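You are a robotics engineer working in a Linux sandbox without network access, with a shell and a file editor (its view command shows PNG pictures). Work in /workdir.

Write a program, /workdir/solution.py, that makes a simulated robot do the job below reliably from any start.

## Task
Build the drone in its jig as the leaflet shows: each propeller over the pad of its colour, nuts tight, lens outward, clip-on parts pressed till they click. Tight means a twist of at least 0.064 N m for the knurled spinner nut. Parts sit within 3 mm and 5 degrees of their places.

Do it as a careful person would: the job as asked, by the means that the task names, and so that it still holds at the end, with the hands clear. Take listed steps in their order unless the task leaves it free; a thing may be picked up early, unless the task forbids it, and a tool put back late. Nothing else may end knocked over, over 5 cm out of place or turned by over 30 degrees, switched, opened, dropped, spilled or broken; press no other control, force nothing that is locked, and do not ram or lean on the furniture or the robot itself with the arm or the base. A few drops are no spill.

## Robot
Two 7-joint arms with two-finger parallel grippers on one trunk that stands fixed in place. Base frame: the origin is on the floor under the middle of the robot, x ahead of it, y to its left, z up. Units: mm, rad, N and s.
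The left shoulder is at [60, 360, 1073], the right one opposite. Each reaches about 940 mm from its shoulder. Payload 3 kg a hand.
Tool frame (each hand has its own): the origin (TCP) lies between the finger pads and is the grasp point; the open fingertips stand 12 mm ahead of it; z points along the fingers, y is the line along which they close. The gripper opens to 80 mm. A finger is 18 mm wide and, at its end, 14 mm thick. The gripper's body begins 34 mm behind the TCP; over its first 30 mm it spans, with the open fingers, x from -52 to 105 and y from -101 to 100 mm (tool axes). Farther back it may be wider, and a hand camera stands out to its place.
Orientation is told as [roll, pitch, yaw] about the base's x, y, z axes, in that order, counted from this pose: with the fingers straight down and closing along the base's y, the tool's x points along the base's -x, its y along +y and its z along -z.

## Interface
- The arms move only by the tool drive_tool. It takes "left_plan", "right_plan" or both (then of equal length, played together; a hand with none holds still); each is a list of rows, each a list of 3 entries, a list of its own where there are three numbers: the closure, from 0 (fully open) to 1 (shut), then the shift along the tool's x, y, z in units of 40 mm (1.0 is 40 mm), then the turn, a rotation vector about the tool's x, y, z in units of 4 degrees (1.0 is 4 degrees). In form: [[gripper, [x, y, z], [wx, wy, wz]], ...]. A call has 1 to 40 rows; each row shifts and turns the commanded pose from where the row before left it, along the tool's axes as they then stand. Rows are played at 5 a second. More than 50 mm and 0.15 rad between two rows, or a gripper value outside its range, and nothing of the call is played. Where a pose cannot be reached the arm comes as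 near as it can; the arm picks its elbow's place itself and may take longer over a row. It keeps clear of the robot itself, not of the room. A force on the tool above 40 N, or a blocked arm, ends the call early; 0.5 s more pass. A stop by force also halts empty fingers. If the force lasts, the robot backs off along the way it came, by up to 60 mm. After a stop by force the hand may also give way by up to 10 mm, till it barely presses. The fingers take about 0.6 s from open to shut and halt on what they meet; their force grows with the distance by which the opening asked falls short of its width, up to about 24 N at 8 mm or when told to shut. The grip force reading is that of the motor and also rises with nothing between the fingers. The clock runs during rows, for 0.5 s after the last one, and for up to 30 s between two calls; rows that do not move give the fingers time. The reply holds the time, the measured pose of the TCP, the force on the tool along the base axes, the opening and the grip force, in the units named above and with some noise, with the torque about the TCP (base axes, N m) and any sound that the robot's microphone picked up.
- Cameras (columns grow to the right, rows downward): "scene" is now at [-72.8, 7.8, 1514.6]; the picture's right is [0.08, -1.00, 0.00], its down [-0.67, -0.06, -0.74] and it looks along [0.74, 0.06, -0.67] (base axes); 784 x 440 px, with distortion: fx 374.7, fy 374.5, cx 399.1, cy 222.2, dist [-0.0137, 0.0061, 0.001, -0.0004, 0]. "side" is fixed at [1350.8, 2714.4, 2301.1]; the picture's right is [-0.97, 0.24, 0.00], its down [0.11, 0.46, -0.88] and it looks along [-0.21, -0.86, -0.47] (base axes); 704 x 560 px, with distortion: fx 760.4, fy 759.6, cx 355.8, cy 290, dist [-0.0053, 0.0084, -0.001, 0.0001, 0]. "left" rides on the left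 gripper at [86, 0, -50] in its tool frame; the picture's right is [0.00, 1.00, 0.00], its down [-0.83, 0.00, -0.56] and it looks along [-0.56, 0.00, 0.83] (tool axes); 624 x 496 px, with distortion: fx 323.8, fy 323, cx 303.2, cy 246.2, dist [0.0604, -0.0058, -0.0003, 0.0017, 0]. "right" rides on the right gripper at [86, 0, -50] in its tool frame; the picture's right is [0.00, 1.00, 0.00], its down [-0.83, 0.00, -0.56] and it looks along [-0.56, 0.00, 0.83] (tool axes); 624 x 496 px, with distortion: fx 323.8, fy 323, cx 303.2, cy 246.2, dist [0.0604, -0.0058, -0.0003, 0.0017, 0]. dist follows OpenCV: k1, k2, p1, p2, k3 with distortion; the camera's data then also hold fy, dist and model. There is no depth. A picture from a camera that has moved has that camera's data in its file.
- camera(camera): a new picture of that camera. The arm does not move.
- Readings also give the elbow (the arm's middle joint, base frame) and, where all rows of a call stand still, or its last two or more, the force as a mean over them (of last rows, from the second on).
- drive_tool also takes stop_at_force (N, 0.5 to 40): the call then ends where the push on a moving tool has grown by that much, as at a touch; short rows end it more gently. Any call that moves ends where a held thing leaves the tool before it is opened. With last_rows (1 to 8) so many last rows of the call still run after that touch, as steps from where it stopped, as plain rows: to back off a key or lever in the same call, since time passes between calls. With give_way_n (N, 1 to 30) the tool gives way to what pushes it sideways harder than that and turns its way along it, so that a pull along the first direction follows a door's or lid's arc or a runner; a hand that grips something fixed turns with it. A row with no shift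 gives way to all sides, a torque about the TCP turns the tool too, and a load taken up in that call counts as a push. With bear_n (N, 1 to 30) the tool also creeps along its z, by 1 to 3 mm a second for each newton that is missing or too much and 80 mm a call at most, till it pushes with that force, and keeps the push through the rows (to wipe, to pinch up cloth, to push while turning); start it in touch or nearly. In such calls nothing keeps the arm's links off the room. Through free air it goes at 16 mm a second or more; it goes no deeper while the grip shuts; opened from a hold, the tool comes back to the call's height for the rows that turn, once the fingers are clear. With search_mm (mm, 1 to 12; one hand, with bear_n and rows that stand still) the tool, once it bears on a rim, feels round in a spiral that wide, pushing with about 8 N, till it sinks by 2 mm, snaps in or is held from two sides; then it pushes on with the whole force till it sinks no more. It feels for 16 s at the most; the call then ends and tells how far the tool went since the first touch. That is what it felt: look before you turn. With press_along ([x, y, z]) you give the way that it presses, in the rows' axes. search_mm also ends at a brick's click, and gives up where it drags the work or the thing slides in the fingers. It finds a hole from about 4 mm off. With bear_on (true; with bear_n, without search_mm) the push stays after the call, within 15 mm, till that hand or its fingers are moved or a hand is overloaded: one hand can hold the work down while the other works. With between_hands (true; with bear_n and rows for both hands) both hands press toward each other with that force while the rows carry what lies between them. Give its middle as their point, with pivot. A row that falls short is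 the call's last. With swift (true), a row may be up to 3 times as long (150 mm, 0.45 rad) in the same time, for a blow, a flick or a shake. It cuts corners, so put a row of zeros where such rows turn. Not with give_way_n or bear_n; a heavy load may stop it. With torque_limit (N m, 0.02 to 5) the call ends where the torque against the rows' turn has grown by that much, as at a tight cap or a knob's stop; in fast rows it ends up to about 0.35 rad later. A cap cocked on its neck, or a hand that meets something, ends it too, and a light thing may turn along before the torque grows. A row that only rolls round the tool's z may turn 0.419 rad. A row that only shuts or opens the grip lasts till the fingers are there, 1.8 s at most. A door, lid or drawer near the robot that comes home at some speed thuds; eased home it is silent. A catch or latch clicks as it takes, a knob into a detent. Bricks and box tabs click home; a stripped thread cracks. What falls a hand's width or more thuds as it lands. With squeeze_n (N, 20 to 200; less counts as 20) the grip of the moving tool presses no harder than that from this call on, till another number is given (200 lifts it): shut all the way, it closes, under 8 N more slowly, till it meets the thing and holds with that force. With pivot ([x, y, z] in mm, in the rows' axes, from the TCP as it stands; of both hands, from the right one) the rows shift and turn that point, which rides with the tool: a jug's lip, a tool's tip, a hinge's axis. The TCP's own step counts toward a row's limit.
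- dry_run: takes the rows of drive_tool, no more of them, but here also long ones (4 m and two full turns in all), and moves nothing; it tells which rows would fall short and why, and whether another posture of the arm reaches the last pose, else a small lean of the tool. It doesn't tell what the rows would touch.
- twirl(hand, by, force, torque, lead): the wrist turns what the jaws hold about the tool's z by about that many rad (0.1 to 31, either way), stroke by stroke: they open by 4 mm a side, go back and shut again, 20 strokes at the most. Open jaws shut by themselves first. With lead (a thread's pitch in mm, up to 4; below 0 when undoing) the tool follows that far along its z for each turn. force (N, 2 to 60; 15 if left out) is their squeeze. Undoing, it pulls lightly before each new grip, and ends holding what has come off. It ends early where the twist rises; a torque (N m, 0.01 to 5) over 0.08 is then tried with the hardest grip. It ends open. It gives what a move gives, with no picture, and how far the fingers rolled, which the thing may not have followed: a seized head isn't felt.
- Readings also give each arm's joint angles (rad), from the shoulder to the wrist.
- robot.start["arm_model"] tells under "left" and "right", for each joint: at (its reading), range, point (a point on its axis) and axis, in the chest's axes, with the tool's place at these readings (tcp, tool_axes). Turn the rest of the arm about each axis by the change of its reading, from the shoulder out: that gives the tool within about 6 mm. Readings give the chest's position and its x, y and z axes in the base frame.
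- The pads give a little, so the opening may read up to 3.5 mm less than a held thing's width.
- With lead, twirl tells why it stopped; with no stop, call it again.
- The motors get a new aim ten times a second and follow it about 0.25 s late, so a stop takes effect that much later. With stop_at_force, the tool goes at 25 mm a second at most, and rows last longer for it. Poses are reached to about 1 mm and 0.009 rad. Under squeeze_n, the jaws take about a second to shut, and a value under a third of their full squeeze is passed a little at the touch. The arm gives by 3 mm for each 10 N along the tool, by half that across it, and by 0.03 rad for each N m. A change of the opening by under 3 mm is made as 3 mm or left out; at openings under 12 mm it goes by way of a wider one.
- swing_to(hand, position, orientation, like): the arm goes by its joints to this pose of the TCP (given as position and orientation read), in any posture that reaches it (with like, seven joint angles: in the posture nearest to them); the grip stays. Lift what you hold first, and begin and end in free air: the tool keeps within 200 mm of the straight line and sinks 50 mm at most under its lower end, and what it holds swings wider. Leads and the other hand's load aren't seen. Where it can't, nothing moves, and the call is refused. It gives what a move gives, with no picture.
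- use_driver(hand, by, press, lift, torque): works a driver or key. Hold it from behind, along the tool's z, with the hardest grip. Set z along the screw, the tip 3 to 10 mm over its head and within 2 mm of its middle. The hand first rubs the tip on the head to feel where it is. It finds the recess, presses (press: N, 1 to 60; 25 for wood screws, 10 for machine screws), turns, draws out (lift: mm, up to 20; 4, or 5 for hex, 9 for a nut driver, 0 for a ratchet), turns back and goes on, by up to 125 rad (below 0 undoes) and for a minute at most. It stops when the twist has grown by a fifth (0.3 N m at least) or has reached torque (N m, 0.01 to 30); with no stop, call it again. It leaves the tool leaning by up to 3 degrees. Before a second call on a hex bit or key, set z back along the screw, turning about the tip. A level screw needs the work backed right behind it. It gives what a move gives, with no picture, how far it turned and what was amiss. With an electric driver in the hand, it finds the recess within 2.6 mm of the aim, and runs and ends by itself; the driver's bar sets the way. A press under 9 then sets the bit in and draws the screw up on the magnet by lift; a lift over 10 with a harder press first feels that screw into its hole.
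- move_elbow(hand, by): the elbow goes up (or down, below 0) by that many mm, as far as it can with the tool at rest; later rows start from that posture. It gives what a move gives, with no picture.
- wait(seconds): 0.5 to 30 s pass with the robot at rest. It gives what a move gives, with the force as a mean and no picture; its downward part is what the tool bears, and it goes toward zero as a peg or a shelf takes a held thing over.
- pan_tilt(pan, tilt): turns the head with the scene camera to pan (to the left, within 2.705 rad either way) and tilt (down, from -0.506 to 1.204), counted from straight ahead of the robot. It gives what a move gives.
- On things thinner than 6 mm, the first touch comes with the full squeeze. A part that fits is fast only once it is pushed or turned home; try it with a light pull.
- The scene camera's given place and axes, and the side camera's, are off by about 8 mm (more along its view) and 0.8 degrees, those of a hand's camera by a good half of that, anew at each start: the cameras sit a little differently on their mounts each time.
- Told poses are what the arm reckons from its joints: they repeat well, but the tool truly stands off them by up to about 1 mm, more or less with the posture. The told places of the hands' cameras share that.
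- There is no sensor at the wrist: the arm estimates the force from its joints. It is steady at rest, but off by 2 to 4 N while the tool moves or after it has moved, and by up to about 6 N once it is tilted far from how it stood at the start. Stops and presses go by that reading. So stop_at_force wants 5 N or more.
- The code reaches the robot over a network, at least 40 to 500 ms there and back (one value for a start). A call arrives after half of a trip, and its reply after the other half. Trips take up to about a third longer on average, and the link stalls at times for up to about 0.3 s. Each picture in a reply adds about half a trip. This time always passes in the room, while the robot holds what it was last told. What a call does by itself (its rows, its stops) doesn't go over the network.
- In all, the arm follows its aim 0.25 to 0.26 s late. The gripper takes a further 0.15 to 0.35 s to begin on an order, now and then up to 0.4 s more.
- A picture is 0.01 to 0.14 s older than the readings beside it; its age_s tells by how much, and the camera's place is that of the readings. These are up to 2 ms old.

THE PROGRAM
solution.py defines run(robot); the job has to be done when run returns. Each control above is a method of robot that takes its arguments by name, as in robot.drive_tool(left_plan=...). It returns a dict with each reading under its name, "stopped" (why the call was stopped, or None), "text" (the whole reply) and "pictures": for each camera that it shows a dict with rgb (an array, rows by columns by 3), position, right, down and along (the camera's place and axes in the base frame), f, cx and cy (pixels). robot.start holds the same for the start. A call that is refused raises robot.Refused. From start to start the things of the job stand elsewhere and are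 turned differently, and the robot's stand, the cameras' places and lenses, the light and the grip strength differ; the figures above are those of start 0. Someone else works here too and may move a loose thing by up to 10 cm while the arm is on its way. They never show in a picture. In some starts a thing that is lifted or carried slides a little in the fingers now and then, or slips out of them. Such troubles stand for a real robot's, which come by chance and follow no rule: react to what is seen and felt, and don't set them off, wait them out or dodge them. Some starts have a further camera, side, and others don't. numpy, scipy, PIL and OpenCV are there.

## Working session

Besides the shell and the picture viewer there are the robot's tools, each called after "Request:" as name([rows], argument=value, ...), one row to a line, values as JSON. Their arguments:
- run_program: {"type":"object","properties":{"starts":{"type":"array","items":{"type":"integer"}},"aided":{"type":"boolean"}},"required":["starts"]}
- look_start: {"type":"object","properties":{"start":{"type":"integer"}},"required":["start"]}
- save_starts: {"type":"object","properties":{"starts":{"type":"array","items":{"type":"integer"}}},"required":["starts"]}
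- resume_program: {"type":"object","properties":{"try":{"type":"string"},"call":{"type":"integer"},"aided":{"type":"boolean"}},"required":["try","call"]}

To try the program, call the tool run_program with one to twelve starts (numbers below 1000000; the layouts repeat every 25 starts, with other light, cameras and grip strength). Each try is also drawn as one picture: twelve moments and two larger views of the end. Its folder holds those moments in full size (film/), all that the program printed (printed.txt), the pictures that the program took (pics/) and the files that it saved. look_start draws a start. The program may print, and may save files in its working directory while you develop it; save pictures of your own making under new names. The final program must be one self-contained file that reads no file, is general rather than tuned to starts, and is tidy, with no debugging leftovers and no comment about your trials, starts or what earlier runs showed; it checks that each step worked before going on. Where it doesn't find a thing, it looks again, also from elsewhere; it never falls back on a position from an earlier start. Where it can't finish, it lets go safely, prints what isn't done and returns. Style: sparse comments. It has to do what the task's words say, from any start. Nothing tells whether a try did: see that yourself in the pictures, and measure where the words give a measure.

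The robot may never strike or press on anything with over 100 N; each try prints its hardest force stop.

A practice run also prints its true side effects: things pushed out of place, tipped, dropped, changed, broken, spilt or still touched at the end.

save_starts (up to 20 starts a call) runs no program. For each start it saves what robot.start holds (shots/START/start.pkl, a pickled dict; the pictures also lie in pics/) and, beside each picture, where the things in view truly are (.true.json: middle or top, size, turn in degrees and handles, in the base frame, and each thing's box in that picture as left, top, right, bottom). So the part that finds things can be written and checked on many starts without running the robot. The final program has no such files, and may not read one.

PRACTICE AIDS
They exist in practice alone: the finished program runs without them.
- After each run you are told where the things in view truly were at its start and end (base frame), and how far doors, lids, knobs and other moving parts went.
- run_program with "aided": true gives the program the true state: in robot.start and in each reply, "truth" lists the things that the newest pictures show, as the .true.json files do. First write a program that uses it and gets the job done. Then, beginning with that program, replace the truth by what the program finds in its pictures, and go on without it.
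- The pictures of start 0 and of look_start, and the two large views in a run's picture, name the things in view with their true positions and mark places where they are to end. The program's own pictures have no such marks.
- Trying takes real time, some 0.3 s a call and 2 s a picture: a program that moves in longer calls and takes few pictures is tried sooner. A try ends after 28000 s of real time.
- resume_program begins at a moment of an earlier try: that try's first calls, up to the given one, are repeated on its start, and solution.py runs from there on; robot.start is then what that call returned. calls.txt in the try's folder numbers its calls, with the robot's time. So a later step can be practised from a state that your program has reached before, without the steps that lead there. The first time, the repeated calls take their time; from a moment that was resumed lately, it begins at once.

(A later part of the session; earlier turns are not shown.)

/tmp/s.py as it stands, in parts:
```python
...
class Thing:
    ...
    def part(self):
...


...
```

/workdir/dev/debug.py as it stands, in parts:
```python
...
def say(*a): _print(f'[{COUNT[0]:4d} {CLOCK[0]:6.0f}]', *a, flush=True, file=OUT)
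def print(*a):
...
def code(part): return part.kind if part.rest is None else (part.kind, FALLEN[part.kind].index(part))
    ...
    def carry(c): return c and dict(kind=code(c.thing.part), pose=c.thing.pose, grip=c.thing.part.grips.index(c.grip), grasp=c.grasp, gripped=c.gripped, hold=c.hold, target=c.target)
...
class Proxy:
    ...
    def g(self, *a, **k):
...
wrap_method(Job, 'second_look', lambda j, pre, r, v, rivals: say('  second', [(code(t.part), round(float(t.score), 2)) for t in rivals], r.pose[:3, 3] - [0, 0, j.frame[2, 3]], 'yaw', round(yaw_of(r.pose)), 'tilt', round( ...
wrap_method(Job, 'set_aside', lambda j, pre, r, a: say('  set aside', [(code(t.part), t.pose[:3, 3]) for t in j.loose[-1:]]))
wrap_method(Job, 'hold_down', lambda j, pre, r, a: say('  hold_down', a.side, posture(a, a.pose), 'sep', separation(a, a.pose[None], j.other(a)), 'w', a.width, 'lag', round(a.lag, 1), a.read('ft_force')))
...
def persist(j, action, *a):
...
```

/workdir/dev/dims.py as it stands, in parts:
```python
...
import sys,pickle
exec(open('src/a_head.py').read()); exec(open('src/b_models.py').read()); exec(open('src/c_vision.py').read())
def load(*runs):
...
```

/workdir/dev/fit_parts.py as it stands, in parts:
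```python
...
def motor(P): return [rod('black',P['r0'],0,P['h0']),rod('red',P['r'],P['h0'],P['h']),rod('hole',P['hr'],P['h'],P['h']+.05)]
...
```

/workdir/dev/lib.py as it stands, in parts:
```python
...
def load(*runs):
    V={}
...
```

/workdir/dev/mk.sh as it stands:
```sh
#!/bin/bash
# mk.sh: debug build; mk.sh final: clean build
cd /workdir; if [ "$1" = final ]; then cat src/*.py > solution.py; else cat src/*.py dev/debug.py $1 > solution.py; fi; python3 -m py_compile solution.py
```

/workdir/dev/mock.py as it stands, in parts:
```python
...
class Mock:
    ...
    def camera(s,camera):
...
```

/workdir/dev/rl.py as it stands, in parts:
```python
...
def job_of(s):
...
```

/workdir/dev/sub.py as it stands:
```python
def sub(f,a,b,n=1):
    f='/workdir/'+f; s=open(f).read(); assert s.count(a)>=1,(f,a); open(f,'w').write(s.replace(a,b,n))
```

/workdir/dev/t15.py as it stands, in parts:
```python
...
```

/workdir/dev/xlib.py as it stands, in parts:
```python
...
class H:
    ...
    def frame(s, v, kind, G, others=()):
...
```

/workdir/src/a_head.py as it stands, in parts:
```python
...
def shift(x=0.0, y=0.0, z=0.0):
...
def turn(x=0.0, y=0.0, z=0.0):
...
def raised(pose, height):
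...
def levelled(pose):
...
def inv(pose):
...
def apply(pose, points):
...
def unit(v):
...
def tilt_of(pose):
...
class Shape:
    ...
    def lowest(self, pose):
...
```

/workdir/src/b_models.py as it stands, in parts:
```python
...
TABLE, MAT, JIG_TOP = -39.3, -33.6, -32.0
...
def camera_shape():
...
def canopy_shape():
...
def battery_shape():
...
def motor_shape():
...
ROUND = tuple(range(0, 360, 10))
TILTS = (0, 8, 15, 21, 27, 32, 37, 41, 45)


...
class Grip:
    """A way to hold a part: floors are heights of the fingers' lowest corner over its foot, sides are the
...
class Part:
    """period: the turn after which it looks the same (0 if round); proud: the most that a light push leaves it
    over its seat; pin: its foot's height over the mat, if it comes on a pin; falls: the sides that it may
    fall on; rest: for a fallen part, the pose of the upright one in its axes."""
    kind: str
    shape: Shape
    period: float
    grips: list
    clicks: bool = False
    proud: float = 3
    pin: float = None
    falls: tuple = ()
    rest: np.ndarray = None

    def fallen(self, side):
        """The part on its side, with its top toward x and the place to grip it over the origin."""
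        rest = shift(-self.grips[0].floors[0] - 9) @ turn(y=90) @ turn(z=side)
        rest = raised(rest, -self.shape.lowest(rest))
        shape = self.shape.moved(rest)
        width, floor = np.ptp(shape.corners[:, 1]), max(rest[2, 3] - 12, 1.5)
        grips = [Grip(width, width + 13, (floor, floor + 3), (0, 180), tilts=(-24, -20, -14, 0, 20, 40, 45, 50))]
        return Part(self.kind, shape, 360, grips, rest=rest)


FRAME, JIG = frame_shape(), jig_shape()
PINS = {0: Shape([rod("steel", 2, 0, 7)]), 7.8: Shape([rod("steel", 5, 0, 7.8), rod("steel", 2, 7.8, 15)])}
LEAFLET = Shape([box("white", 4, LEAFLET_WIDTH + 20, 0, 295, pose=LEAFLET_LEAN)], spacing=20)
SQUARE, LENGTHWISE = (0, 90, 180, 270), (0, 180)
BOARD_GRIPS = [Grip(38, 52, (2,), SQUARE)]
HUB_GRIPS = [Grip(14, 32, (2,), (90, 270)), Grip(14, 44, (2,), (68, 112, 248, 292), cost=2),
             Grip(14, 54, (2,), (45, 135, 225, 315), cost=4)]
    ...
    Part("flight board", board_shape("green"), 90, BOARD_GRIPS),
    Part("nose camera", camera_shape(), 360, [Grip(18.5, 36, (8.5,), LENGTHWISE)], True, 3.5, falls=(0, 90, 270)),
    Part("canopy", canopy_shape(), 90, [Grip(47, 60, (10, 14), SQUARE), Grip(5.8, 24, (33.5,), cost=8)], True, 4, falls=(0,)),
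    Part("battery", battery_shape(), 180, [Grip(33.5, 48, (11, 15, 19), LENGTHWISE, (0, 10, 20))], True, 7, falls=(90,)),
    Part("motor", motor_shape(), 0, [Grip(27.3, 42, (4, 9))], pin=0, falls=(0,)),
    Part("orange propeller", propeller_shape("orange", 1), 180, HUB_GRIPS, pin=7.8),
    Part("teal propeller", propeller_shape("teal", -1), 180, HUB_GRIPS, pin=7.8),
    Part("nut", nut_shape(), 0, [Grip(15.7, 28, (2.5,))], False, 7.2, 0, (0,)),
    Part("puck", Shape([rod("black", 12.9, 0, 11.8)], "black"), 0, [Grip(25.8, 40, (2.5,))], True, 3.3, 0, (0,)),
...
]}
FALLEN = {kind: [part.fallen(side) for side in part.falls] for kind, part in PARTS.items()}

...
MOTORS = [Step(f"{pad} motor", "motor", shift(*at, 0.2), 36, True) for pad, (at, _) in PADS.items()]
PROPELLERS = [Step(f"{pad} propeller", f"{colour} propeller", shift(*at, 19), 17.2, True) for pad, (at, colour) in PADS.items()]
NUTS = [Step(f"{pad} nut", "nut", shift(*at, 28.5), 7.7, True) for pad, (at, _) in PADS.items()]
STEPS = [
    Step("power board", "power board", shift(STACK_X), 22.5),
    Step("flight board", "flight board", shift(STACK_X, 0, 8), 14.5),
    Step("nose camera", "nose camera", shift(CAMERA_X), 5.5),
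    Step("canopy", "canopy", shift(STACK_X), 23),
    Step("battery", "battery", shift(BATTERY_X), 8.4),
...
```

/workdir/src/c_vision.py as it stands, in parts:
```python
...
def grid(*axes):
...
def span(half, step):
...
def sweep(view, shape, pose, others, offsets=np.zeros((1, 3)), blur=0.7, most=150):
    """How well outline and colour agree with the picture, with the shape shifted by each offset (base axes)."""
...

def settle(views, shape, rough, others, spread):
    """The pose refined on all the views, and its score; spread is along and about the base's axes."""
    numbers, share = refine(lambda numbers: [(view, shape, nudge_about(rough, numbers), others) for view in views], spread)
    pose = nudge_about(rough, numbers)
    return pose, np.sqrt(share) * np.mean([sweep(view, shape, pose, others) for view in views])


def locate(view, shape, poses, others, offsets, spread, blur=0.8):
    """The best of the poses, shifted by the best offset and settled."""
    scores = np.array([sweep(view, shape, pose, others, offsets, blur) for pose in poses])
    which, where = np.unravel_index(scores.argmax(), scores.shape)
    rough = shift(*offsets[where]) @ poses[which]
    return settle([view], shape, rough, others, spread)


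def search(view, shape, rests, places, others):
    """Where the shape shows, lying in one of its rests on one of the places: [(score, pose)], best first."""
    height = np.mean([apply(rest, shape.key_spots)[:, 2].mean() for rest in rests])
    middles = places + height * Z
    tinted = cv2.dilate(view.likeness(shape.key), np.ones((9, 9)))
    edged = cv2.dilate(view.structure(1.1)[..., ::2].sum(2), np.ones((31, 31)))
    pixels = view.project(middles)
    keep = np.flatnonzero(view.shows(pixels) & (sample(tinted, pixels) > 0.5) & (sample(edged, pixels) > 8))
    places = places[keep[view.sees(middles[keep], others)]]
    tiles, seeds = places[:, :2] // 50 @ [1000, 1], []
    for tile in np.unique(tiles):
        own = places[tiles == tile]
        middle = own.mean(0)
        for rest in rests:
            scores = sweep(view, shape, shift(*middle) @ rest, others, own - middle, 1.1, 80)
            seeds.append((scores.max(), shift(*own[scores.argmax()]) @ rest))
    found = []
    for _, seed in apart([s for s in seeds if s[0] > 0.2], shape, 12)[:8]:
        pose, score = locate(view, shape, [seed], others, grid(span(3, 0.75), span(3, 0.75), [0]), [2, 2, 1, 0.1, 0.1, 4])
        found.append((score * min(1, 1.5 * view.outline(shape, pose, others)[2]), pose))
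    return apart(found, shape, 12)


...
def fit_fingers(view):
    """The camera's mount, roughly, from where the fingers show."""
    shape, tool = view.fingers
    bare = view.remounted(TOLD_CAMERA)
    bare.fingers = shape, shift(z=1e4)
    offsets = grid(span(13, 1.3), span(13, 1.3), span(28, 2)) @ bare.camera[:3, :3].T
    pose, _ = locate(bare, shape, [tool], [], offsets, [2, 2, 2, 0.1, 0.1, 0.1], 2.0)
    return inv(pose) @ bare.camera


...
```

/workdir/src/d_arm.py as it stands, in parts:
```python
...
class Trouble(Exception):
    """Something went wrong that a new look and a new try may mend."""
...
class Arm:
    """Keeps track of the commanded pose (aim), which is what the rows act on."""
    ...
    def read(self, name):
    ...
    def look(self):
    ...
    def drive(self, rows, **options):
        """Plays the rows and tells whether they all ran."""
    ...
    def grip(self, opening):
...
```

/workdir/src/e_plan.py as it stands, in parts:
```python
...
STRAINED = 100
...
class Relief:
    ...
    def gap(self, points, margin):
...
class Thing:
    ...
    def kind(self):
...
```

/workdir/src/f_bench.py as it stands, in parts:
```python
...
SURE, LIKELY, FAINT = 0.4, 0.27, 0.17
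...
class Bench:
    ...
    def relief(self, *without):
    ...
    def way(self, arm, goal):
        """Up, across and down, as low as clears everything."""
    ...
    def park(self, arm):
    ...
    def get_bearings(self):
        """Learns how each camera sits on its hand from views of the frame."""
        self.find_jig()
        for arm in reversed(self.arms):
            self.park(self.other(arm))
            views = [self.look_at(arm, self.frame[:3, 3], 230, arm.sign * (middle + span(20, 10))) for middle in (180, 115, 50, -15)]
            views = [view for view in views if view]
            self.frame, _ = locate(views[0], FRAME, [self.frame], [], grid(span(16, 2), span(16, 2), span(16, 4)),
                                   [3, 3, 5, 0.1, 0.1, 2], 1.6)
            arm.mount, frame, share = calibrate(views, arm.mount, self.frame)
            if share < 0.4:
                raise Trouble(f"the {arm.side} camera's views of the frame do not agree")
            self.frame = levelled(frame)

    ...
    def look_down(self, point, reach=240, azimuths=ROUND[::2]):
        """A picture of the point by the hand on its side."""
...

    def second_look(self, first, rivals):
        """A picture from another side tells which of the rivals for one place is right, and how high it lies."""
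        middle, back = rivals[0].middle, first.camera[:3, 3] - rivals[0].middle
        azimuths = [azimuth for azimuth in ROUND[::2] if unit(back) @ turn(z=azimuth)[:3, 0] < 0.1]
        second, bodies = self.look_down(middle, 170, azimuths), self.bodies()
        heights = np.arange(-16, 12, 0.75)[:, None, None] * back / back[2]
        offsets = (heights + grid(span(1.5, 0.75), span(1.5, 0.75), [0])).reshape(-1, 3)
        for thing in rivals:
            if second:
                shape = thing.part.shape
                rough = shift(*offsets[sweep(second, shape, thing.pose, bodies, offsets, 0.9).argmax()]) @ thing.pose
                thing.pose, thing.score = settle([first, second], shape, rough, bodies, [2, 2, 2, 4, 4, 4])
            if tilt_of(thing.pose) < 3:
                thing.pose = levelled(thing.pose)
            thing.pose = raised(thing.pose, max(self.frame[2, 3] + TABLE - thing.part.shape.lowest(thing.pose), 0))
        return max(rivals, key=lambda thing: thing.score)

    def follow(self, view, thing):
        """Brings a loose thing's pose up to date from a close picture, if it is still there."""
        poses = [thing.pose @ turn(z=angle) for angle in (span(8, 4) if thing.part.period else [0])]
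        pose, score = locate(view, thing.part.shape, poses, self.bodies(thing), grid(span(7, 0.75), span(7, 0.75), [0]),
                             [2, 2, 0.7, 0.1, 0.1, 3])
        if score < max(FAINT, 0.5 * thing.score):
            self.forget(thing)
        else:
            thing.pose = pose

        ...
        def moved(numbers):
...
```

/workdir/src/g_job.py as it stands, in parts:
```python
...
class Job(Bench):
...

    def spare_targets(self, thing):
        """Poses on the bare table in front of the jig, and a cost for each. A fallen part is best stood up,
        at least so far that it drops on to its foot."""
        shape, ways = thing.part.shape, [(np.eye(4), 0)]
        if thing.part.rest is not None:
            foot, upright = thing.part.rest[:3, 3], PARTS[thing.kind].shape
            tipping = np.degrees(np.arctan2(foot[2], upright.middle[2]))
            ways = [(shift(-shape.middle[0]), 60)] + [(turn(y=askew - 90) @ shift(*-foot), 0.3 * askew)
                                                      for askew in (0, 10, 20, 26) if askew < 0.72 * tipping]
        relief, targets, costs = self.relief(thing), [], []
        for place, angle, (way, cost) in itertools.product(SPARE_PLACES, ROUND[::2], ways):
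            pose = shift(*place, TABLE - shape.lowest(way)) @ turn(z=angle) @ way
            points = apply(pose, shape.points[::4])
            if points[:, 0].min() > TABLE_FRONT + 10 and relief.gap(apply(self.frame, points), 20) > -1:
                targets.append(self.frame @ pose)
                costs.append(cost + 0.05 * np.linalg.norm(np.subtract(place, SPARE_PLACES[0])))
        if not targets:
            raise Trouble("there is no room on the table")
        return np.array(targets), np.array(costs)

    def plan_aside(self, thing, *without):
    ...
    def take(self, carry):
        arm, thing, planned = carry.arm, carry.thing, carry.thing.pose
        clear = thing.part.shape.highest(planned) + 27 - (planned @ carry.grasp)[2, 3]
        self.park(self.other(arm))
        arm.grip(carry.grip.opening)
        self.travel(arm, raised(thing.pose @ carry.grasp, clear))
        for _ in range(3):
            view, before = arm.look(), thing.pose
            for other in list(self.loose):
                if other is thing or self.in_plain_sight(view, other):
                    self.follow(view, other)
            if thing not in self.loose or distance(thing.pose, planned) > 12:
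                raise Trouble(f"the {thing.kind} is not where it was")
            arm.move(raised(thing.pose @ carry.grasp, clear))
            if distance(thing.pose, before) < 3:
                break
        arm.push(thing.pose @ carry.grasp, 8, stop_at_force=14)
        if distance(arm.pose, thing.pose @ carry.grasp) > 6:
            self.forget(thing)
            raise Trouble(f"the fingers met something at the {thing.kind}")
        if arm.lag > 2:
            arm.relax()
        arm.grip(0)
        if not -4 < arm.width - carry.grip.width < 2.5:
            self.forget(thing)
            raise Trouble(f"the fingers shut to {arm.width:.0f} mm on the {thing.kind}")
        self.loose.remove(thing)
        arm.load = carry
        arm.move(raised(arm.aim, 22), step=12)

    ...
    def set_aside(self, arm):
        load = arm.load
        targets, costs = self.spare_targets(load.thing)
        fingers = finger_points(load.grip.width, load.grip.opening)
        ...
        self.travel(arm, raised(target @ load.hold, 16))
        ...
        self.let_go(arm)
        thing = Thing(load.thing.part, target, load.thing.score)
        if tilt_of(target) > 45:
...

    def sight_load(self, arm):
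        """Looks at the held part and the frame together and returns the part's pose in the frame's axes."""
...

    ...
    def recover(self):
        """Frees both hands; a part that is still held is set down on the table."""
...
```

```bash
cd /workdir && cat > /tmp/e3.py <<'EOF'
exec(open('/workdir/dev/sub.py').read())
import re
# models: more ways to lie, more ways to grip what lies
sub('src/b_models.py','''    over its seat; pin: its foot's height over the mat, if it comes on a pin; falls: the sides that it may
    fall on; rest: for a fallen part, the pose of the upright one in its axes."""''','''    over its seat; pin: its foot's height over the mat, if it comes on a pin; falls: the ways that it may
    fall over; rest: for a fallen part, the pose of the upright one in its axes."""''')
s=open('src/b_models.py').read()
a=s.index('    def fallen(self, side):'); b=s.index('FRAME, JIG = ')
s=s[:a]+'''    def fallen(self, tip, side):
        """The part tipped over toward x, with the place to grip it over the origin."""
        level = self.shape.middle[2] if self.shape.middle[2] < 25 else self.grips[0].floors[0] + 9
        rest = turn(y=tip) @ turn(z=side) @ shift(z=-level)
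        rest = raised(rest, -self.shape.lowest(rest))
        shape, grips = self.shape.moved(rest), []
        floors = np.unique(np.maximum(rest[2, 3] - [12, 8, 4], 1.5))
        for skew in range(0, 180, 20):
            along, across, _ = apply(turn(z=-skew), shape.points).T
            width, opening = np.ptp(across[abs(along) < 9]), 2 * abs(across[abs(along) < 12]).max() + 12
            if opening < 80:
                grips.append(Grip(width, opening, floors, (skew, skew + 180), tilts=STEEP_TILTS, cost=25 * (skew > 0)))
        return Part(self.kind, shape, 360, grips, rest=rest)


'''+s[b:]
open('src/b_models.py','w').write(s)
sub('src/b_models.py','''TILTS = (0, 8, 15, 21, 27, 32, 37, 41, 45)
''','''TILTS, STEEP_TILTS = (0, 8, 15, 21, 27, 32, 37, 41, 45), (-24, -19, -14, 0, 20, 32, 40, 45, 50)
''')
sub('src/b_models.py','''    Part("nose camera", camera_shape(), 360, [Grip(18.5, 36, (8.5,), LENGTHWISE)], True, 3.5, falls=(0, 90, 270)),
    Part("canopy", canopy_shape(), 90, [Grip(47, 60, (10, 14), SQUARE), Grip(5.8, 24, (33.5,), cost=8)], True, 4, falls=(0,)),
    Part("battery", battery_shape(), 180, [Grip(33.5, 48, (11, 15, 19), LENGTHWISE, (0, 10, 20))], True, 7, falls=(90,)),
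    Part("motor", motor_shape(), 0, [Grip(27.3, 42, (4, 9))], pin=0, falls=(0,)),''','''    Part("nose camera", camera_shape(), 360, [Grip(18.5, 36, (8.5,), LENGTHWISE)], True, 3.5,
         falls=(SIDEWAYS, (90, 90), (90, 270), UPSIDE_DOWN)),
    Part("canopy", canopy_shape(), 90, [Grip(47, 60, (10, 14), SQUARE), Grip(5.8, 24, (33.5,), cost=8)], True, 4,
         falls=(SIDEWAYS, (165, 0))),
    Part("battery", battery_shape(), 180, [Grip(33.5, 48, (11, 15, 19), LENGTHWISE, (0, 10, 20))], True, 7,
         falls=((90, 90), SIDEWAYS, UPSIDE_DOWN)),
    Part("motor", motor_shape(), 0, [Grip(27.3, 42, (4, 9))], pin=0, falls=(SIDEWAYS, UPSIDE_DOWN)),''')
s=open('src/b_models.py').read()
s=s.replace('0, (0,)),','0, (SIDEWAYS,)),').replace('[part.fallen(side) for side in part.falls]','[part.fallen(*fall) for fall in part.falls]')
s=s.replace('''SQUARE, LENGTHWISE = (0, 90, 180, 270), (0, 180)
''','''SQUARE, LENGTHWISE = (0, 90, 180, 270), (0, 180)
SIDEWAYS, UPSIDE_DOWN = (90, 0), (180, 0)
''')
open('src/b_models.py','w').write(s)

# locate on several views
sub('src/c_vision.py','''def settle(views, shape, rough, others, spread):
    """The pose refined on all the views, and its score; spread is along and about the base's axes."""
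    numbers, share''','''def locate(views, shape, poses, others, offsets, spread, blur=0.8):
    """The best of the poses, shifted by the best offset and refined, and its score; spread is in the base's axes."""
    scores = np.array([sum(sweep(view, shape, pose, others, offsets, blur) for view in views) for pose in poses])
    which, where = np.unravel_index(scores.argmax(), scores.shape)
    rough = shift(*offsets[where]) @ poses[which]
    numbers, share''')
s=open('src/c_vision.py').read()
a=s.index('def locate(view, shape'); b=s.index('def search(')
s=s[:a]+s[b:]
s=s.replace('locate(view,','locate([view],').replace('locate(bare,','locate([bare],')
open('src/c_vision.py','w').write(s)
s=open('src/f_bench.py').read()
s=s.replace('locate(view,','locate([view],').replace('locate(views[0],','locate(views[:1],')
a=s.index('    def second_look('); b=s.index('    def follow(self')
s=s[:a]+'''    def second_look(self, first, rivals):
        """A picture from another side tells which of the rivals for one place is right, and just how it lies."""
        middle, back = rivals[0].middle, first.camera[:3, 3] - rivals[0].middle
        second = self.look_down(middle, 170, [azimuth for azimuth in ROUND[::2] if unit(back) @ turn(z=azimuth)[:3, 0] < 0.1])
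        views, bodies, tries = [first, second or first], self.bodies(), []
        for slant, play, step, blur in ((0, 1.5, 0.75, 0.9), (32, 4.5, 1.5, 1.6)):
            offsets = (span(14, step)[:, None, None] * back / back[2] + grid(span(play, step), span(play, step), [0])).reshape(-1, 3)
            for thing in rivals[:3]:
                about = shift(*thing.middle)
                poses = [about @ turn(*angles) @ inv(about) @ thing.pose for angles in grid(span(slant, 11), span(slant, 11), [0])]
                pose, score = locate(views, thing.part.shape, poses, bodies, offsets, [2, 2, 2, 6, 6, 6], blur)
                tries.append(Thing(thing.part, levelled(pose) if tilt_of(pose) < 3 else pose, score))
            best = max(tries, key=lambda thing: thing.score)
            if best.score > SURE:
                break
        best.pose = raised(best.pose, max(self.frame[2, 3] + TABLE - best.part.shape.lowest(best.pose), 0))
        return best

'''+s[b:]
open('src/f_bench.py','w').write(s)

s=open('src/g_job.py').read()
a=s.index('    def spare_targets('); b=s.index('        relief, targets, costs = self.relief(thing), [], []')
s=s[:a]+'''    def spare_targets(self, thing):
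        """Poses on the bare table in front of the jig, and a cost for each. A fallen part is best tipped back
        by a quarter turn, or at least so far that it drops the rest of the way."""
        shape, ways = thing.part.shape, [(np.eye(4), 0)]
        if thing.part.rest is not None:
            length, _, height = np.ptp(shape.corners, axis=0)
            ways = [(shift(-shape.middle[0]), 60)] + [(turn(y=askew - 90) @ shift(*-shape.middle), 0.3 * askew) for askew
                                                      in (0, 10, 20, 26) if askew < 0.72 * np.degrees(np.arctan2(height, length))]
'''+s[b:]
a=s.index('        thing = Thing(load.thing.part, target, load.thing.score)'); b=s.index('    def sight_load(')
s=s[:a]+'''        if load.thing.part.rest is None:
            self.loose.append(Thing(load.thing.part, target, load.thing.score))
            self.follow(arm.look(), self.loose[-1])
        else:
            self.clues.append(apply(target, load.thing.part.shape.middle))

'''+s[b:]
s=s.replace('''        if not -4 < arm.width - carry.grip.width < 2.5:''','''        if not -4 < arm.width - carry.grip.width < (2.5 if thing.part.rest is None else 6):''')
open('src/g_job.py','w').write(s)
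EOF
python3 /tmp/e3.py; dev/mk.sh; export OMP_NUM_THREADS=1; python3 dev/t15.py; cat > dev/t17.py <<'EOF'
exec(open('/workdir/dev/rl.py').read())
for k,F in FALLEN.items():
    for p in F: print(k,np.ptp(p.shape.corners,axis=0),p.grips[0].floors,[(g.sides[0],round(g.width),round(g.opening)) for g in p.grips])
EOF
python3 dev/t17.py
```

```text
018_start3 372 2.4 [(True, 0.35, [719.0, 236.0, 756.0]), (True, 0.21, [711.0, 370.0, 756.0]), (False, 0.2, [721.0, 235.0, 759.0])]
     [(True, 0.35), (False, 0.2)] [715.32 237.77 -39.3 ] -164 0.0
018_start3 378 1.9 [(True, 0.4, [716.0, 238.0, 756.0]), (False, 0.23, [718.0, 238.0, 759.0]), (True, 0.2, [618.0, 245.0, 756.0]), (True, 0.2, [709.0, 370.0, 756.0])]
     [(True, 0.4), (False, 0.23)] [715.18 237.86 -39.3 ] -164 0.0
018_start3 376 2.0 [(True, 0.5, [722.0, 237.0, 756.0]), (False, 0.19, [725.0, 237.0, 759.0])]
     [(True, 0.5), (False, 0.19)] [714.83 237.9  -39.3 ] -165 0.0
plan 1.2 99.29939733830888 ('left', array([   0.  ,    0.  ,   15.85,  115.7 , -137.89,   -0.  ]), np.float64(0.0), np.float64(0.0), np.float64(0.0))
018_start6 267 0.6 [(True, 0.49, [693.0, -218.0, 762.0]), (False, 0.19, [694.0, -222.0, 758.0])]
     [(True, 0.49), (False, 0.19)] [ 692.69 -218.79  -34.6 ] 19 0.0
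018_start6 273 0.7 [(True, 0.52, [694.0, -218.0, 762.0]), (False, 0.29, [693.0, -219.0, 758.0])]
     [(True, 0.52), (False, 0.29)] [ 692.35 -219.38  -35.61] 19 0.0
018_start6 269 0.6 [(True, 0.54, [693.0, -218.0, 762.0]), (False, 0.23, [692.0, -221.0, 758.0])]
     [(True, 0.54), (False, 0.23)] [ 692.64 -219.11  -34.81] 19 0.0
plan 0.7 19.46536306406774 ('right', array([  1.38,   0.  ,  24.27, 176.07,  -0.  , -37.42]), np.float64(23.99999999999997), np.float64(46.0), np.float64(70.00000000000001))
nose camera [20.5 18.4 27.7] [1.5 5.2] [(0, 18, 30), (20, 24, 36), (40, 27, 39), (60, 27, 39), (80, 23, 35), (100, 23, 35), (120, 27, 39), (140, 27, 39), (160, 24, 36)]
nose camera [20.5 27.7 18.4] [1.5 5.2] [(0, 28, 49), (20, 33, 53), (40, 33, 52), (60, 29, 46), (80, 23, 35), (100, 23, 35), (120, 27, 39), (140, 28, 44), (160, 30, 48)]
nose camera [20.5 27.7 18.4] [1.5 5.2] [(0, 28, 49), (20, 30, 48), (40, 28, 44), (60, 27, 39), (80, 23, 35), (100, 23, 35), (120, 29, 46), (140, 33, 52), (160, 33, 53)]
nose camera [27.7 18.4 20.5] [ 8.5 12.5 16.5] [(0, 18, 30), (20, 24, 36), (40, 28, 44), (60, 31, 50), (80, 30, 50), (100, 30, 50), (120, 31, 50), (140, 28, 44), (160, 24, 36)]
canopy [37.5 47.2 47.2] [11.6 15.6 19.6] [(0, 47, 59), (20, 52, 69), (40, 52, 72), (60, 47, 68), (80, 40, 54), (100, 40, 54), (120, 47, 68), (140, 52, 72), (160, 52, 69)]
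canopy [51.93 47.2  43.08] [24.97 28.97 32.97] [(0, 47, 59), (20, 57, 71), (80, 56, 72), (100, 56, 72), (160, 57, 71)]
battery [27.35 59.94 33.24] [ 4.62  8.62 12.62] [(0, 60, 72), (20, 65, 78), (40, 63, 75), (60, 41, 57), (80, 31, 44), (100, 31, 44), (120, 41, 57), (140, 63, 75), (160, 65, 78)]
battery [27.35 33.24 59.94] [17.97 21.97 25.97] [(0, 33, 45), (20, 40, 53), (40, 42, 55), (60, 40, 52), (80, 31, 44), (100, 31, 44), (120, 40, 52), (140, 42, 55), (160, 40, 53)]
battery [59.94 33.24 27.35] [15.35 19.35 23.35] [(0, 33, 45), (20, 41, 56), (40, 57, 75), (80, 64, 77), (100, 64, 77), (140, 57, 75), (160, 41, 56)]
motor [18.85 27.3  27.3 ] [1.65 5.65 9.65] [(0, 27, 39), (20, 32, 44), (40, 33, 45), (60, 30, 42), (80, 22, 35), (100, 22, 35), (120, 30, 42), (140, 33, 45), (160, 32, 44)]
motor [27.3  27.3  18.85] [ 6.85 10.85 14.85] [(0, 27, 39), (20, 27, 39), (40, 27, 39), (60, 27, 39), (80, 27, 39), (100, 27, 39), (120, 27, 39), (140, 27, 39), (160, 27, 39)]
nut [21.1 15.7 15.7] [1.5  3.85] [(0, 16, 28), (20, 19, 34), (40, 21, 37), (60, 23, 38), (80, 22, 35), (100, 22, 35), (120, 23, 38), (140, 21, 37), (160, 19, 34)]
puck [11.8 25.8 25.8] [1.5 4.9 8.9] [(0, 26, 38), (20, 28, 40), (40, 27, 39), (60, 23, 35), (80, 15, 28), (100, 15, 28), (120, 23, 35), (140, 27, 39), (160, 28, 40)]
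antenna [65.7 15.7 15.7] [1.5  3.85] [(0, 16, 28), (20, 20, 33), (40, 22, 37), (60, 31, 61), (120, 31, 61), (140, 22, 37), (160, 20, 33)]
```

```bash
cd /workdir && cat > /tmp/e4.py <<'EOF'
exec(open('/workdir/dev/sub.py').read())
sub('src/b_models.py','''        level = self.shape.middle[2] if self.shape.middle[2] < 25 else self.grips[0].floors[0] + 9
        rest = turn(y=tip) @ turn(z=side) @ shift(z=-level)
''','''        rest = turn(y=tip) @ turn(z=side) @ shift(z=-self.grips[0].floors[0] - 9)
''')
sub('src/b_models.py','np.maximum(rest[2, 3] - [12, 8, 4], 1.5)','np.maximum(shape.middle[2] - [12, 8, 5], 1.5)')
EOF
python3 /tmp/e4.py; cat > dev/t18.py <<'EOF'
exec(open('/workdir/dev/rl.py').read())
L=pickle.load(open('runs/018_start0/log.pkl','rb')); S={s['step']:s['state'] for s in L['states']}
rng=np.random.default_rng(0); kind=sys.argv[1]; stage=sys.argv[2]; side=int(sys.argv[3])
im=np.full((900,1400,3),255,np.uint8); j=job_of(S[stage]); R=j.relief()
def px(p): q=apply(inv(j.frame),p); return int(700-q[1]*1.6),int(400-q[0]*1.6)
for sh,P in j.bodies():
    for h in sh.hulls: cv2.polylines(im,[cv2.convexHull(np.array([px(p) for p in apply(P,h)]))],True,(150,150,150),1)
t0=time.time(); n=0; res=collections.Counter()
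while n<90:
    x,y=rng.uniform(-200,150),side*rng.uniform(0,380); part=FALLEN[kind][0]
    z=JIG_TOP if abs(x)<79 and abs(y)<89 else MAT if abs(y)>150 else TABLE
    P=j.frame@shift(x,y,z)@turn(z=rng.uniform(0,360))
    if R.gap(apply(P,part.shape.points),0)<-.5: continue
    n+=1; t=Thing(part,P); j.loose.append(t); c=j.plan_aside(t); j.loose.pop()
    col=(0,170,0) if c.cost<60 else (200,120,0) if c.cost<STRAINED+15 else (0,160,255) if c.cost<1e4 else (0,0,255); res[col]+=1
    cv2.circle(im,px(apply(P,part.shape.middle)),8,col,-1); cv2.line(im,px(apply(P,part.shape.middle)),px(apply(P,part.shape.middle+[14,0,0])),col,2)
print(res,time.time()-t0); cv2.imwrite(f'v/{kind}.png',im[:800])
EOF
export OMP_NUM_THREADS=1; python3 dev/t18.py nut "install near right nut" 1 & python3 dev/t18.py motor "install near right motor" -1; wait; python3 -c "
import cv2,numpy as np
a,b=cv2.imread('v/nut.png'),cv2.imread('v/motor.png'); cv2.imwrite('v/a.png',np.hstack([a[:,:900],b[:,500:]]))"
```

```text
Counter({(200, 120, 0): 45, (0, 170, 0): 35, (0, 0, 255): 10}) 79.74391627311707
Counter({(200, 120, 0): 42, (0, 170, 0): 37, (0, 0, 255): 7, (0, 160, 255): 4}) 111.32533359527588
```

View /workdir/v/a.png

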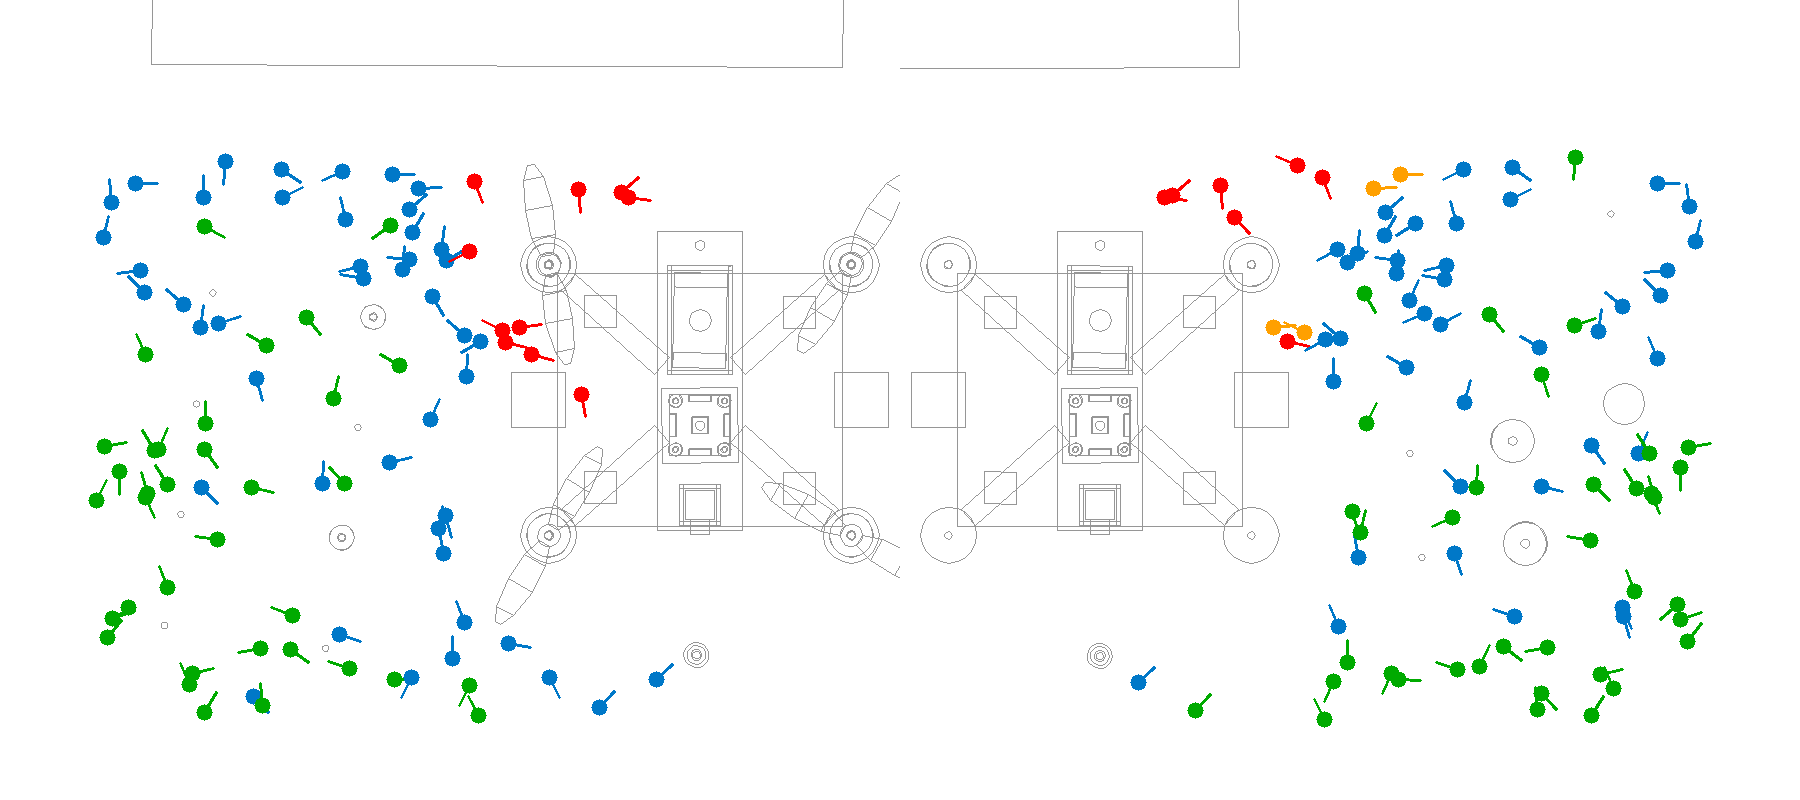

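```bash
cd /workdir && sed -i 's/wrap_method(Job, .second_look.*$/wrap_method(Job, "second_look", lambda j, pre, r, v, rivals: say("  second", code(r.part), round(float(r.score), 2), (inv(j.frame) @ r.pose)[:3, 3], "yaw", round(yaw_of(r.pose)), "tilt", round(tilt_of(r.pose), 1)))/' dev/debug.py && sed -i "s/say('  set aside', \[(code(t.part), t.pose\[:3, 3\]) for t in j.loose\[-1:\]\])/say('  set aside', posture(a, a.aim))/" dev/debug.py && cat > dev/ex22.py <<'EOF'

# practice drops: the fingers open in mid-carry
import random
DROP = dict(armed=False)
_move = Arm.move
def move(arm, *poses, **k):
    if DROP['armed'] and arm.load and len(poses) > 4:
        DROP['armed'] = False
        rows = arm.rows(poses); n = RNG.randint(1, max(min(11, len(rows) - 5), 1))
        opened = 1 - (arm.width + 8) / 80
        arm.drive(rows[:n] + [[opened, *r[1:]] for r in rows[n:n + 3]])
        arm.aim = arm.pose; arm.grip(0)
        say('  DROPPED', code(arm.load.thing.part), 'row', n, 'of', len(rows), (inv(JOB[0].frame) @ arm.pose)[:3, 3])
        raise Trouble('practice drop')
    return _move(arm, *poses, **k)
Arm.move = move
RNG = random.Random()
def _run(robot):
    RNG.seed(int(sum(robot.start['left_position']) * 10) + int(robot.start['pictures']['left']['rgb'].sum()))
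    job = Job(robot)
    job.persist(job.get_bearings); job.persist(job.take_stock)
    for step in TODO:
        DROP['armed'] = RNG.random() < CHANCE[step.kind.split()[-1]]
        try: job.persist(job.install, step)
        except Trouble:
            say('FAILED', step.name)
            with contextlib.suppress(Trouble): job.recover()
        except Exception:
            say('CRASH', traceback.format_exc()[-1200:])
            with contextlib.suppress(Trouble): job.recover()
    for arm in job.arms: job.park(arm)
ATTEMPTS = 4
CHANCE = dict(board=1, camera=1, canopy=1, battery=1, motor=1, propeller=1, nut=1, antenna=1, puck=1)
TODO = [STEPS[2], STEPS[4], MOTORS[2], MOTORS[3], PROPELLERS[2], NUTS[2], STEPS[-2]]
EOF
dev/mk.sh dev/ex22.py
```

```text
(no output)
```

Request:
run_program(starts=[10,11,12,13])

```text
start 10: the program ran to its end; ended at 208 s after 107 calls; force stops 0; side effects: none; picture: runs/020_start10/film.png
truly, at the start (base frame, mm): motor middle [655.0, -139.0, 757.0], turned -93.0 degrees; propeller middle [678.0, 342.0, 760.0], turned -94.0 degrees; motor middle [652.0, -204.0, 757.0], turned -93.0 degrees; propeller middle [748.0, 337.0, 760.0], turned -94.0 degrees; motor middle [720.0, -142.0, 757.0], turned -93.0 degrees; propeller middle [818.0, 333.0, 760.0], turned -94.0 degrees; motor middle [717.0, -207.0, 757.0], turned -93.0 degrees; propeller middle [888.0, 328.0, 760.0], turned -94.0 degrees; power board middle [795.0, -146.0, 752.0], turned -93.0 degrees; flight board middle [791.0, -221.0, 752.0], turned -93.0 degrees; knurled spinner nut middle [671.0, 240.0, 758.0], turned -94.0 degrees; knurled spinner nut middle [741.0, 235.0, 758.0], turned -94.0 degrees; knurled spinner nut middle [811.0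, 231.0, 758.0], turned -94.0 degrees; knurled spinner nut middle [881.0, 226.0, 758.0], turned -94.0 degrees; nose camera middle [649.0, -274.0, 758.0], turned -93.0 degrees; canopy middle [879.0, -153.0, 767.0], turned -93.0 degrees
truly, at the end (base frame, mm): 
[38] practice drop.
[51] practice drop.
[59] the fingers met something at the motor.
[71] practice drop.
[85] practice drop.
[100] practice drop.

start 11: the program ran to its end; ended at 201 s after 110 calls; force stops 0; side effects: none; picture: runs/020_start11/film.png
truly, at the start (base frame, mm): motor middle [693.0, -151.0, 757.0], turned -88.0 degrees; propeller middle [616.0, 393.0, 760.0], turned -87.0 degrees; motor middle [696.0, -216.0, 757.0], turned -88.0 degrees; propeller middle [686.0, 396.0, 760.0], turned -87.0 degrees; motor middle [758.0, -149.0, 757.0], turned -88.0 degrees; propeller middle [756.0, 400.0, 760.0], turned -87.0 degrees; motor middle [761.0, -213.0, 757.0], turned -88.0 degrees; propeller middle [826.0, 403.0, 760.0], turned -87.0 degrees; power board middle [833.0, -146.0, 752.0], turned -88.0 degrees; flight board middle [836.0, -221.0, 752.0], turned -88.0 degrees; knurled spinner nut middle [621.0, 291.0, 758.0], turned -87.0 degrees; knurled spinner nut middle [691.0, 294.0, 758.0], turned -87.0 degrees; knurled spinner nut middle [761.0, 298.0, 758.0], turned -87.0 degrees; knurled spinner nut middle [831.0, 301.0, 758.0], turned -87.0 degrees; nose camera middle [698.0, -286.0, 758.0], turned -88.0 degrees; canopy middle [918.0, -146.0, 767.0], turned -88.0 degrees
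truly, at the end (base frame, mm): motor middle [693.0, -151.0, 757.0], turned -88.0 degrees; propeller middle [616.0, 393.0, 760.0], turned -87.0 degrees; motor middle [696.0, -216.0, 757.0], turned -88.0 degrees; propeller middle [687.0, 397.0, 760.0], turned -87.0 degrees; motor middle [742.0, -57.0, 751.0], turned 70.0 degrees; propeller middle [756.0, 400.0, 760.0], turned -87.0 degrees; motor middle [726.0, -129.0, 757.0], turned -79.0 degrees; propeller middle [826.0, 403.0, 760.0], turned -87.0 degrees; power board middle [833.0, -146.0, 752.0], turned -88.0 degrees; flight board middle [836.0, -221.0, 752.0], turned -88.0 degrees; knurled spinner nut middle [641.0, 190.0, 752.0], turned -93.0 degrees; knurled spinner nut middle [691.0, 294.0, 758.0], turned -87.0 degrees; knurled spinner nut middle [761.0, 298.0, 758.0], turned -87.0 degrees; knurled spinner nut middle [831.0, 301.0, 758.0], turned -87.0 degrees; nose camera middle [748.0, -294.0, 758.0], turned -87.0 degrees; canopy middle [918.0, -146.0, 767.0], turned -88.0 degrees
[38] practice drop.
[51] practice drop.
[63] practice drop.
[76] practice drop.
[90] practice drop.
[103] practice drop.

start 12: the program ran to its end; ended at 229 s after 112 calls; force stops 0; side effects: none; picture: runs/020_start12/film.png
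truly, at the start (base frame, mm): motor middle [631.0, -147.0, 757.0], turned -87.0 degrees; propeller middle [673.0, 355.0, 760.0], turned -87.0 degrees; motor middle [634.0, -212.0, 757.0], turned -87.0 degrees; propeller middle [743.0, 359.0, 760.0], turned -87.0 degrees; motor middle [695.0, -143.0, 757.0], turned -87.0 degrees; propeller middle [813.0, 364.0, 760.0], turned -87.0 degrees; motor middle [699.0, -208.0, 757.0], turned -87.0 degrees; propeller middle [883.0, 368.0, 760.0], turned -87.0 degrees; power board middle [770.0, -139.0, 752.0], turned -87.0 degrees; flight board middle [775.0, -214.0, 752.0], turned -87.0 degrees; knurled spinner nut middle [679.0, 253.0, 758.0], turned -87.0 degrees; knurled spinner nut middle [749.0, 258.0, 758.0], turned -87.0 degrees; knurled spinner nut middle [819.0, 262.0, 758.0], turned -87.0 degrees; knurled spinner nut middle [889.0, 266.0, 758.0], turned -87.0 degrees; nose camera middle [638.0, -282.0, 758.0], turned -87.0 degrees; canopy middle [855.0, -137.0, 767.0], turned -87.0 degrees
truly, at the end (base frame, mm): motor middle [641.0, -127.0, 757.0], turned -85.0 degrees; propeller middle [673.0, 355.0, 760.0], turned -87.0 degrees; motor middle [634.0, -212.0, 757.0], turned -87.0 degrees; propeller middle [743.0, 359.0, 760.0], turned -87.0 degrees; motor middle [695.0, -142.0, 757.0], turned -86.0 degrees; propeller middle [676.0, -1.0, 749.0], turned -146.0 degrees; motor middle [691.0, -168.0, 761.0], turned 153.0 degrees; propeller middle [883.0, 368.0, 760.0], turned -87.0 degrees; power board middle [770.0, -139.0, 752.0], turned -87.0 degrees; flight board middle [775.0, -214.0, 752.0], turned -87.0 degrees; knurled spinner nut middle [679.0, 253.0, 758.0], turned -87.0 degrees; knurled spinner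 nut middle [741.0, 221.0, 752.0], turned -89.0 degrees; knurled spinner nut middle [819.0, 262.0, 758.0], turned -87.0 degrees; nose camera middle [665.0, -245.0, 762.0], turned 103.0 degrees; canopy middle [855.0, -137.0, 767.0], turned -87.0 degrees; flight battery middle [860.0, -214.0, 762.0], turned -87.0 degrees
[38] practice drop.
[51] practice drop.
[63] practice drop.
[76] practice drop.
[90] practice drop.
[105] practice drop.

start 13: the program ran to its end; ended at 231 s after 115 calls; force stops 0; side effects: none; picture: runs/020_start13/film.png
truly, at the start (base frame, mm): motor middle [589.0, -106.0, 757.0], turned -89.0 degrees; propeller middle [656.0, 381.0, 760.0], turned -106.0 degrees; motor middle [590.0, -171.0, 757.0], turned -89.0 degrees; propeller middle [723.0, 361.0, 760.0], turned -106.0 degrees; motor middle [654.0, -105.0, 757.0], turned -89.0 degrees; propeller middle [790.0, 342.0, 760.0], turned -106.0 degrees; motor middle [655.0, -170.0, 757.0], turned -89.0 degrees; propeller middle [857.0, 323.0, 760.0], turned -106.0 degrees; power board middle [729.0, -105.0, 752.0], turned -89.0 degrees; flight board middle [730.0, -180.0, 752.0], turned -89.0 degrees; knurled spinner nut middle [628.0, 283.0, 758.0], turned -106.0 degrees; knurled spinner nut middle [695.0, 263.0, 758.0], turned -106.0 degrees; knurled spinner nut middle [762.0, 244.0, 758.0], turned -106.0 degrees; knurled spinner nut middle [829.0, 225.0, 758.0], turned -106.0 degrees; nose camera middle [591.0, -241.0, 758.0], turned -89.0 degrees; canopy middle [814.0, -107.0, 767.0], turned -89.0 degrees
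truly, at the end (base frame, mm): motor middle [642.0, 37.0, 751.0], turned -79.0 degrees; propeller middle [656.0, 381.0, 760.0], turned -106.0 degrees; motor middle [606.0, -140.0, 757.0], turned -88.0 degrees; propeller middle [714.0, 254.0, 752.0], turned -120.0 degrees; motor middle [654.0, -105.0, 757.0], turned -89.0 degrees; propeller middle [790.0, 342.0, 760.0], turned -106.0 degrees; motor middle [655.0, -170.0, 757.0], turned -89.0 degrees; propeller middle [858.0, 323.0, 760.0], turned -106.0 degrees; power board middle [729.0, -105.0, 752.0], turned -89.0 degrees; flight board middle [730.0, -180.0, 752.0], turned -89.0 degrees; knurled spinner nut middle [628.0, 283.0, 758.0], turned -106.0 degrees; knurled spinner nut middle [695.0, 263.0, 758.0], turned -106.0 degrees; knurled spinner nut middle [762.0, 244.0, 758.0], turned -106.0 degrees; knurled spinner nut middle [830.0, 225.0, 758.0], turned -106.0 degrees; nose camera middle [599.0, -217.0, 758.0], turned -91.0 degrees; canopy middle [814.0, -107.0, 767.0], turned -89.0 degrees
[38] practice drop.
[49] the right arm was stopped: stopped in row 3 (right hand): the held thing left the tool; the commanded pose is now the measured one.
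[62] practice drop.
[76] practice drop.
[89] practice drop.
[98] the fingers met something at the nut.
[111] practice drop.
```

```bash
cd /workdir && cut -c1-240 runs/020_start10/log.txt | head -50; grep -h "Error" runs/020_start*/log.txt | sort | uniq -c
```

```text
[  20     41]  bearings [770.17  62.51 781.91] [array([-3.69, -1.45, -5.57, -0.  ,  0.43,  0.02]), array([ 2.73, -2.93, -4.05, -0.37,  0.25, -0.41])] [987.92 220.52 743.84]
[  29     66]   stock [('orange propeller', 0.68), ('teal propeller', 0.64), ('teal propeller', 0.63), ('nut', 0.47), ('nut', 0.41), ('orange propeller', 0.74), ('nut', 0.45), ('puck', 0.68), ('flight board', 0.66), ('power board', 0.64), (
[  29     66] == install nose camera real 74 cpu 13
[  29     66]  take nose camera right cost 6.9 w18.5 [ 654.23 -273.65  748.23] az-2 t0 W522 b28 r-170 s0 -> az0 t0 W685 b57 r-147 s0
[  32     72]   follow nose camera [ 654.23 -273.65  748.23] [-0.09 -0.34  0.1   0.   -0.   -0.83] 0.67 
[  36     78]   took w 18.0 grip 32.5
[  37     80]     ! drive_tool None thud
[  38     81]   DROPPED nose camera row 6 of 16 [ -86.72 -134.72   71.39]
[  38     81] PRINT practice drop.
[  38     81]  RECOVER [('left', array([ 429.7,  478.7, 1019.8]), 80.0, array([-0.46, -0.43,  0.15,  2.65,  0.08,  0.92, -2.81])), ('right', array([683.9, -72.5, 853.3]), 0.0, array([ 0.04,  0.75,  0.47,  1.63, -0.43,  0.86, -2.45]))]
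[  42     86]   cands [('nose camera', 0.44, 672.0, -112.0), (('nose camera', 3), 0.39, 672.0, -112.0), (('nose camera', 2), 0.33, 675.0, -107.0), (('nose camera', 1), 0.27, 671.0, -113.0), (('nose camera', 0), 0.22, 676.0, -112.0)]
[  42     86] CRASH Traceback (most recent call last):
  File "solution.py", line 1796, in _run
    try: job.persist(job.install, step)
         ~~~~~~~~~~~^^^^^^^^^^^^^^^^^^^
  File "solution.py", line 1757, in persist
    return _persist(j, action, *a)
  File "solution.py", line 1635, in persist
    return action(*arguments)
  File "solution.py", line 1608, in install
    self.fit(step)
    ~~~~~~~~^^^^^^
  File "solution.py", line 1470, in fit
    arm, part = self.fetch(step), PARTS[step.kind]
                ~~~~~~~~~~^^^^^^
  File "solution.py", line 1361, in fetch
    self.survey(step.kind)
    ~~~~~~~~~~~^^^^^^^^^^^
  File "solution.py", line 1200, in survey
    if thing.score > 0.8 * LIKELY and self.is_news(thing, self.loose + refuted * (thing.score < SURE)):
                                                                       ~~~~~~~~^~~~~~~~~~~~~~~~~~~~~~
TypeError: can't multiply sequence by non-int of type 'numpy.bool'

[  42     86]  RECOVER [('left', array([ 429.7,  478.7, 1019.8]), 80.0, array([-0.46, -0.43,  0.15,  2.65,  0.08,  0.92, -2.81])), ('right', array([729.6, -68.9, 894.2]), 11.9, array([ 0.05,  0.82,  0.48,  1.39, -0.41,  1.03, -2.53]))]
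[  42     86] == install battery real 94 cpu 14
[  42     86]  take antenna right cost 7.5 w15.7 [ 848.25 -290.3   748.22] az0 t8 W679 b46 r-174 s1 -> az20 t8 W583 b31 r-159 s5
[  49     97]   took w 15.1 grip 31.9
[  51    100]   DROPPED antenna row 1 of 21 [  56.96 -324.3   120.09]
[  51    100] PRINT practice drop.
[  51    100]  RECOVER [('left', array([ 429.7,  478.7, 1019.8]), 80.0, array([-0.46, -0.43,  0.15,  2.65,  0.08,  0.92, -2.81])), ('right', array([ 828.2, -261.6,  902. ]), 0.0, array([-0.18,  0.89,  0.44,  1.28, -0.43,  0.93, -2.84]))]
[  54    103]   cands [('antenna', 0.57, 848.0, -291.0)]
[  54    103] CRASH Traceback (most recent call last):
  File "solution.py", line 1796, in _run
    try: job.persist(job.install, step)
         ~~~~~~~~~~~^^^^^^^^^^^^^^^^^^^
  File "solution.py", line 1757, in persist
    return _persist(j, action, *a)
  File "solution.py", line 1635, in persist
    return action(*arguments)
  File "solution.py", line 1608, in install
     28 TypeError: can't multiply sequence by non-int of type 'numpy.bool'
```

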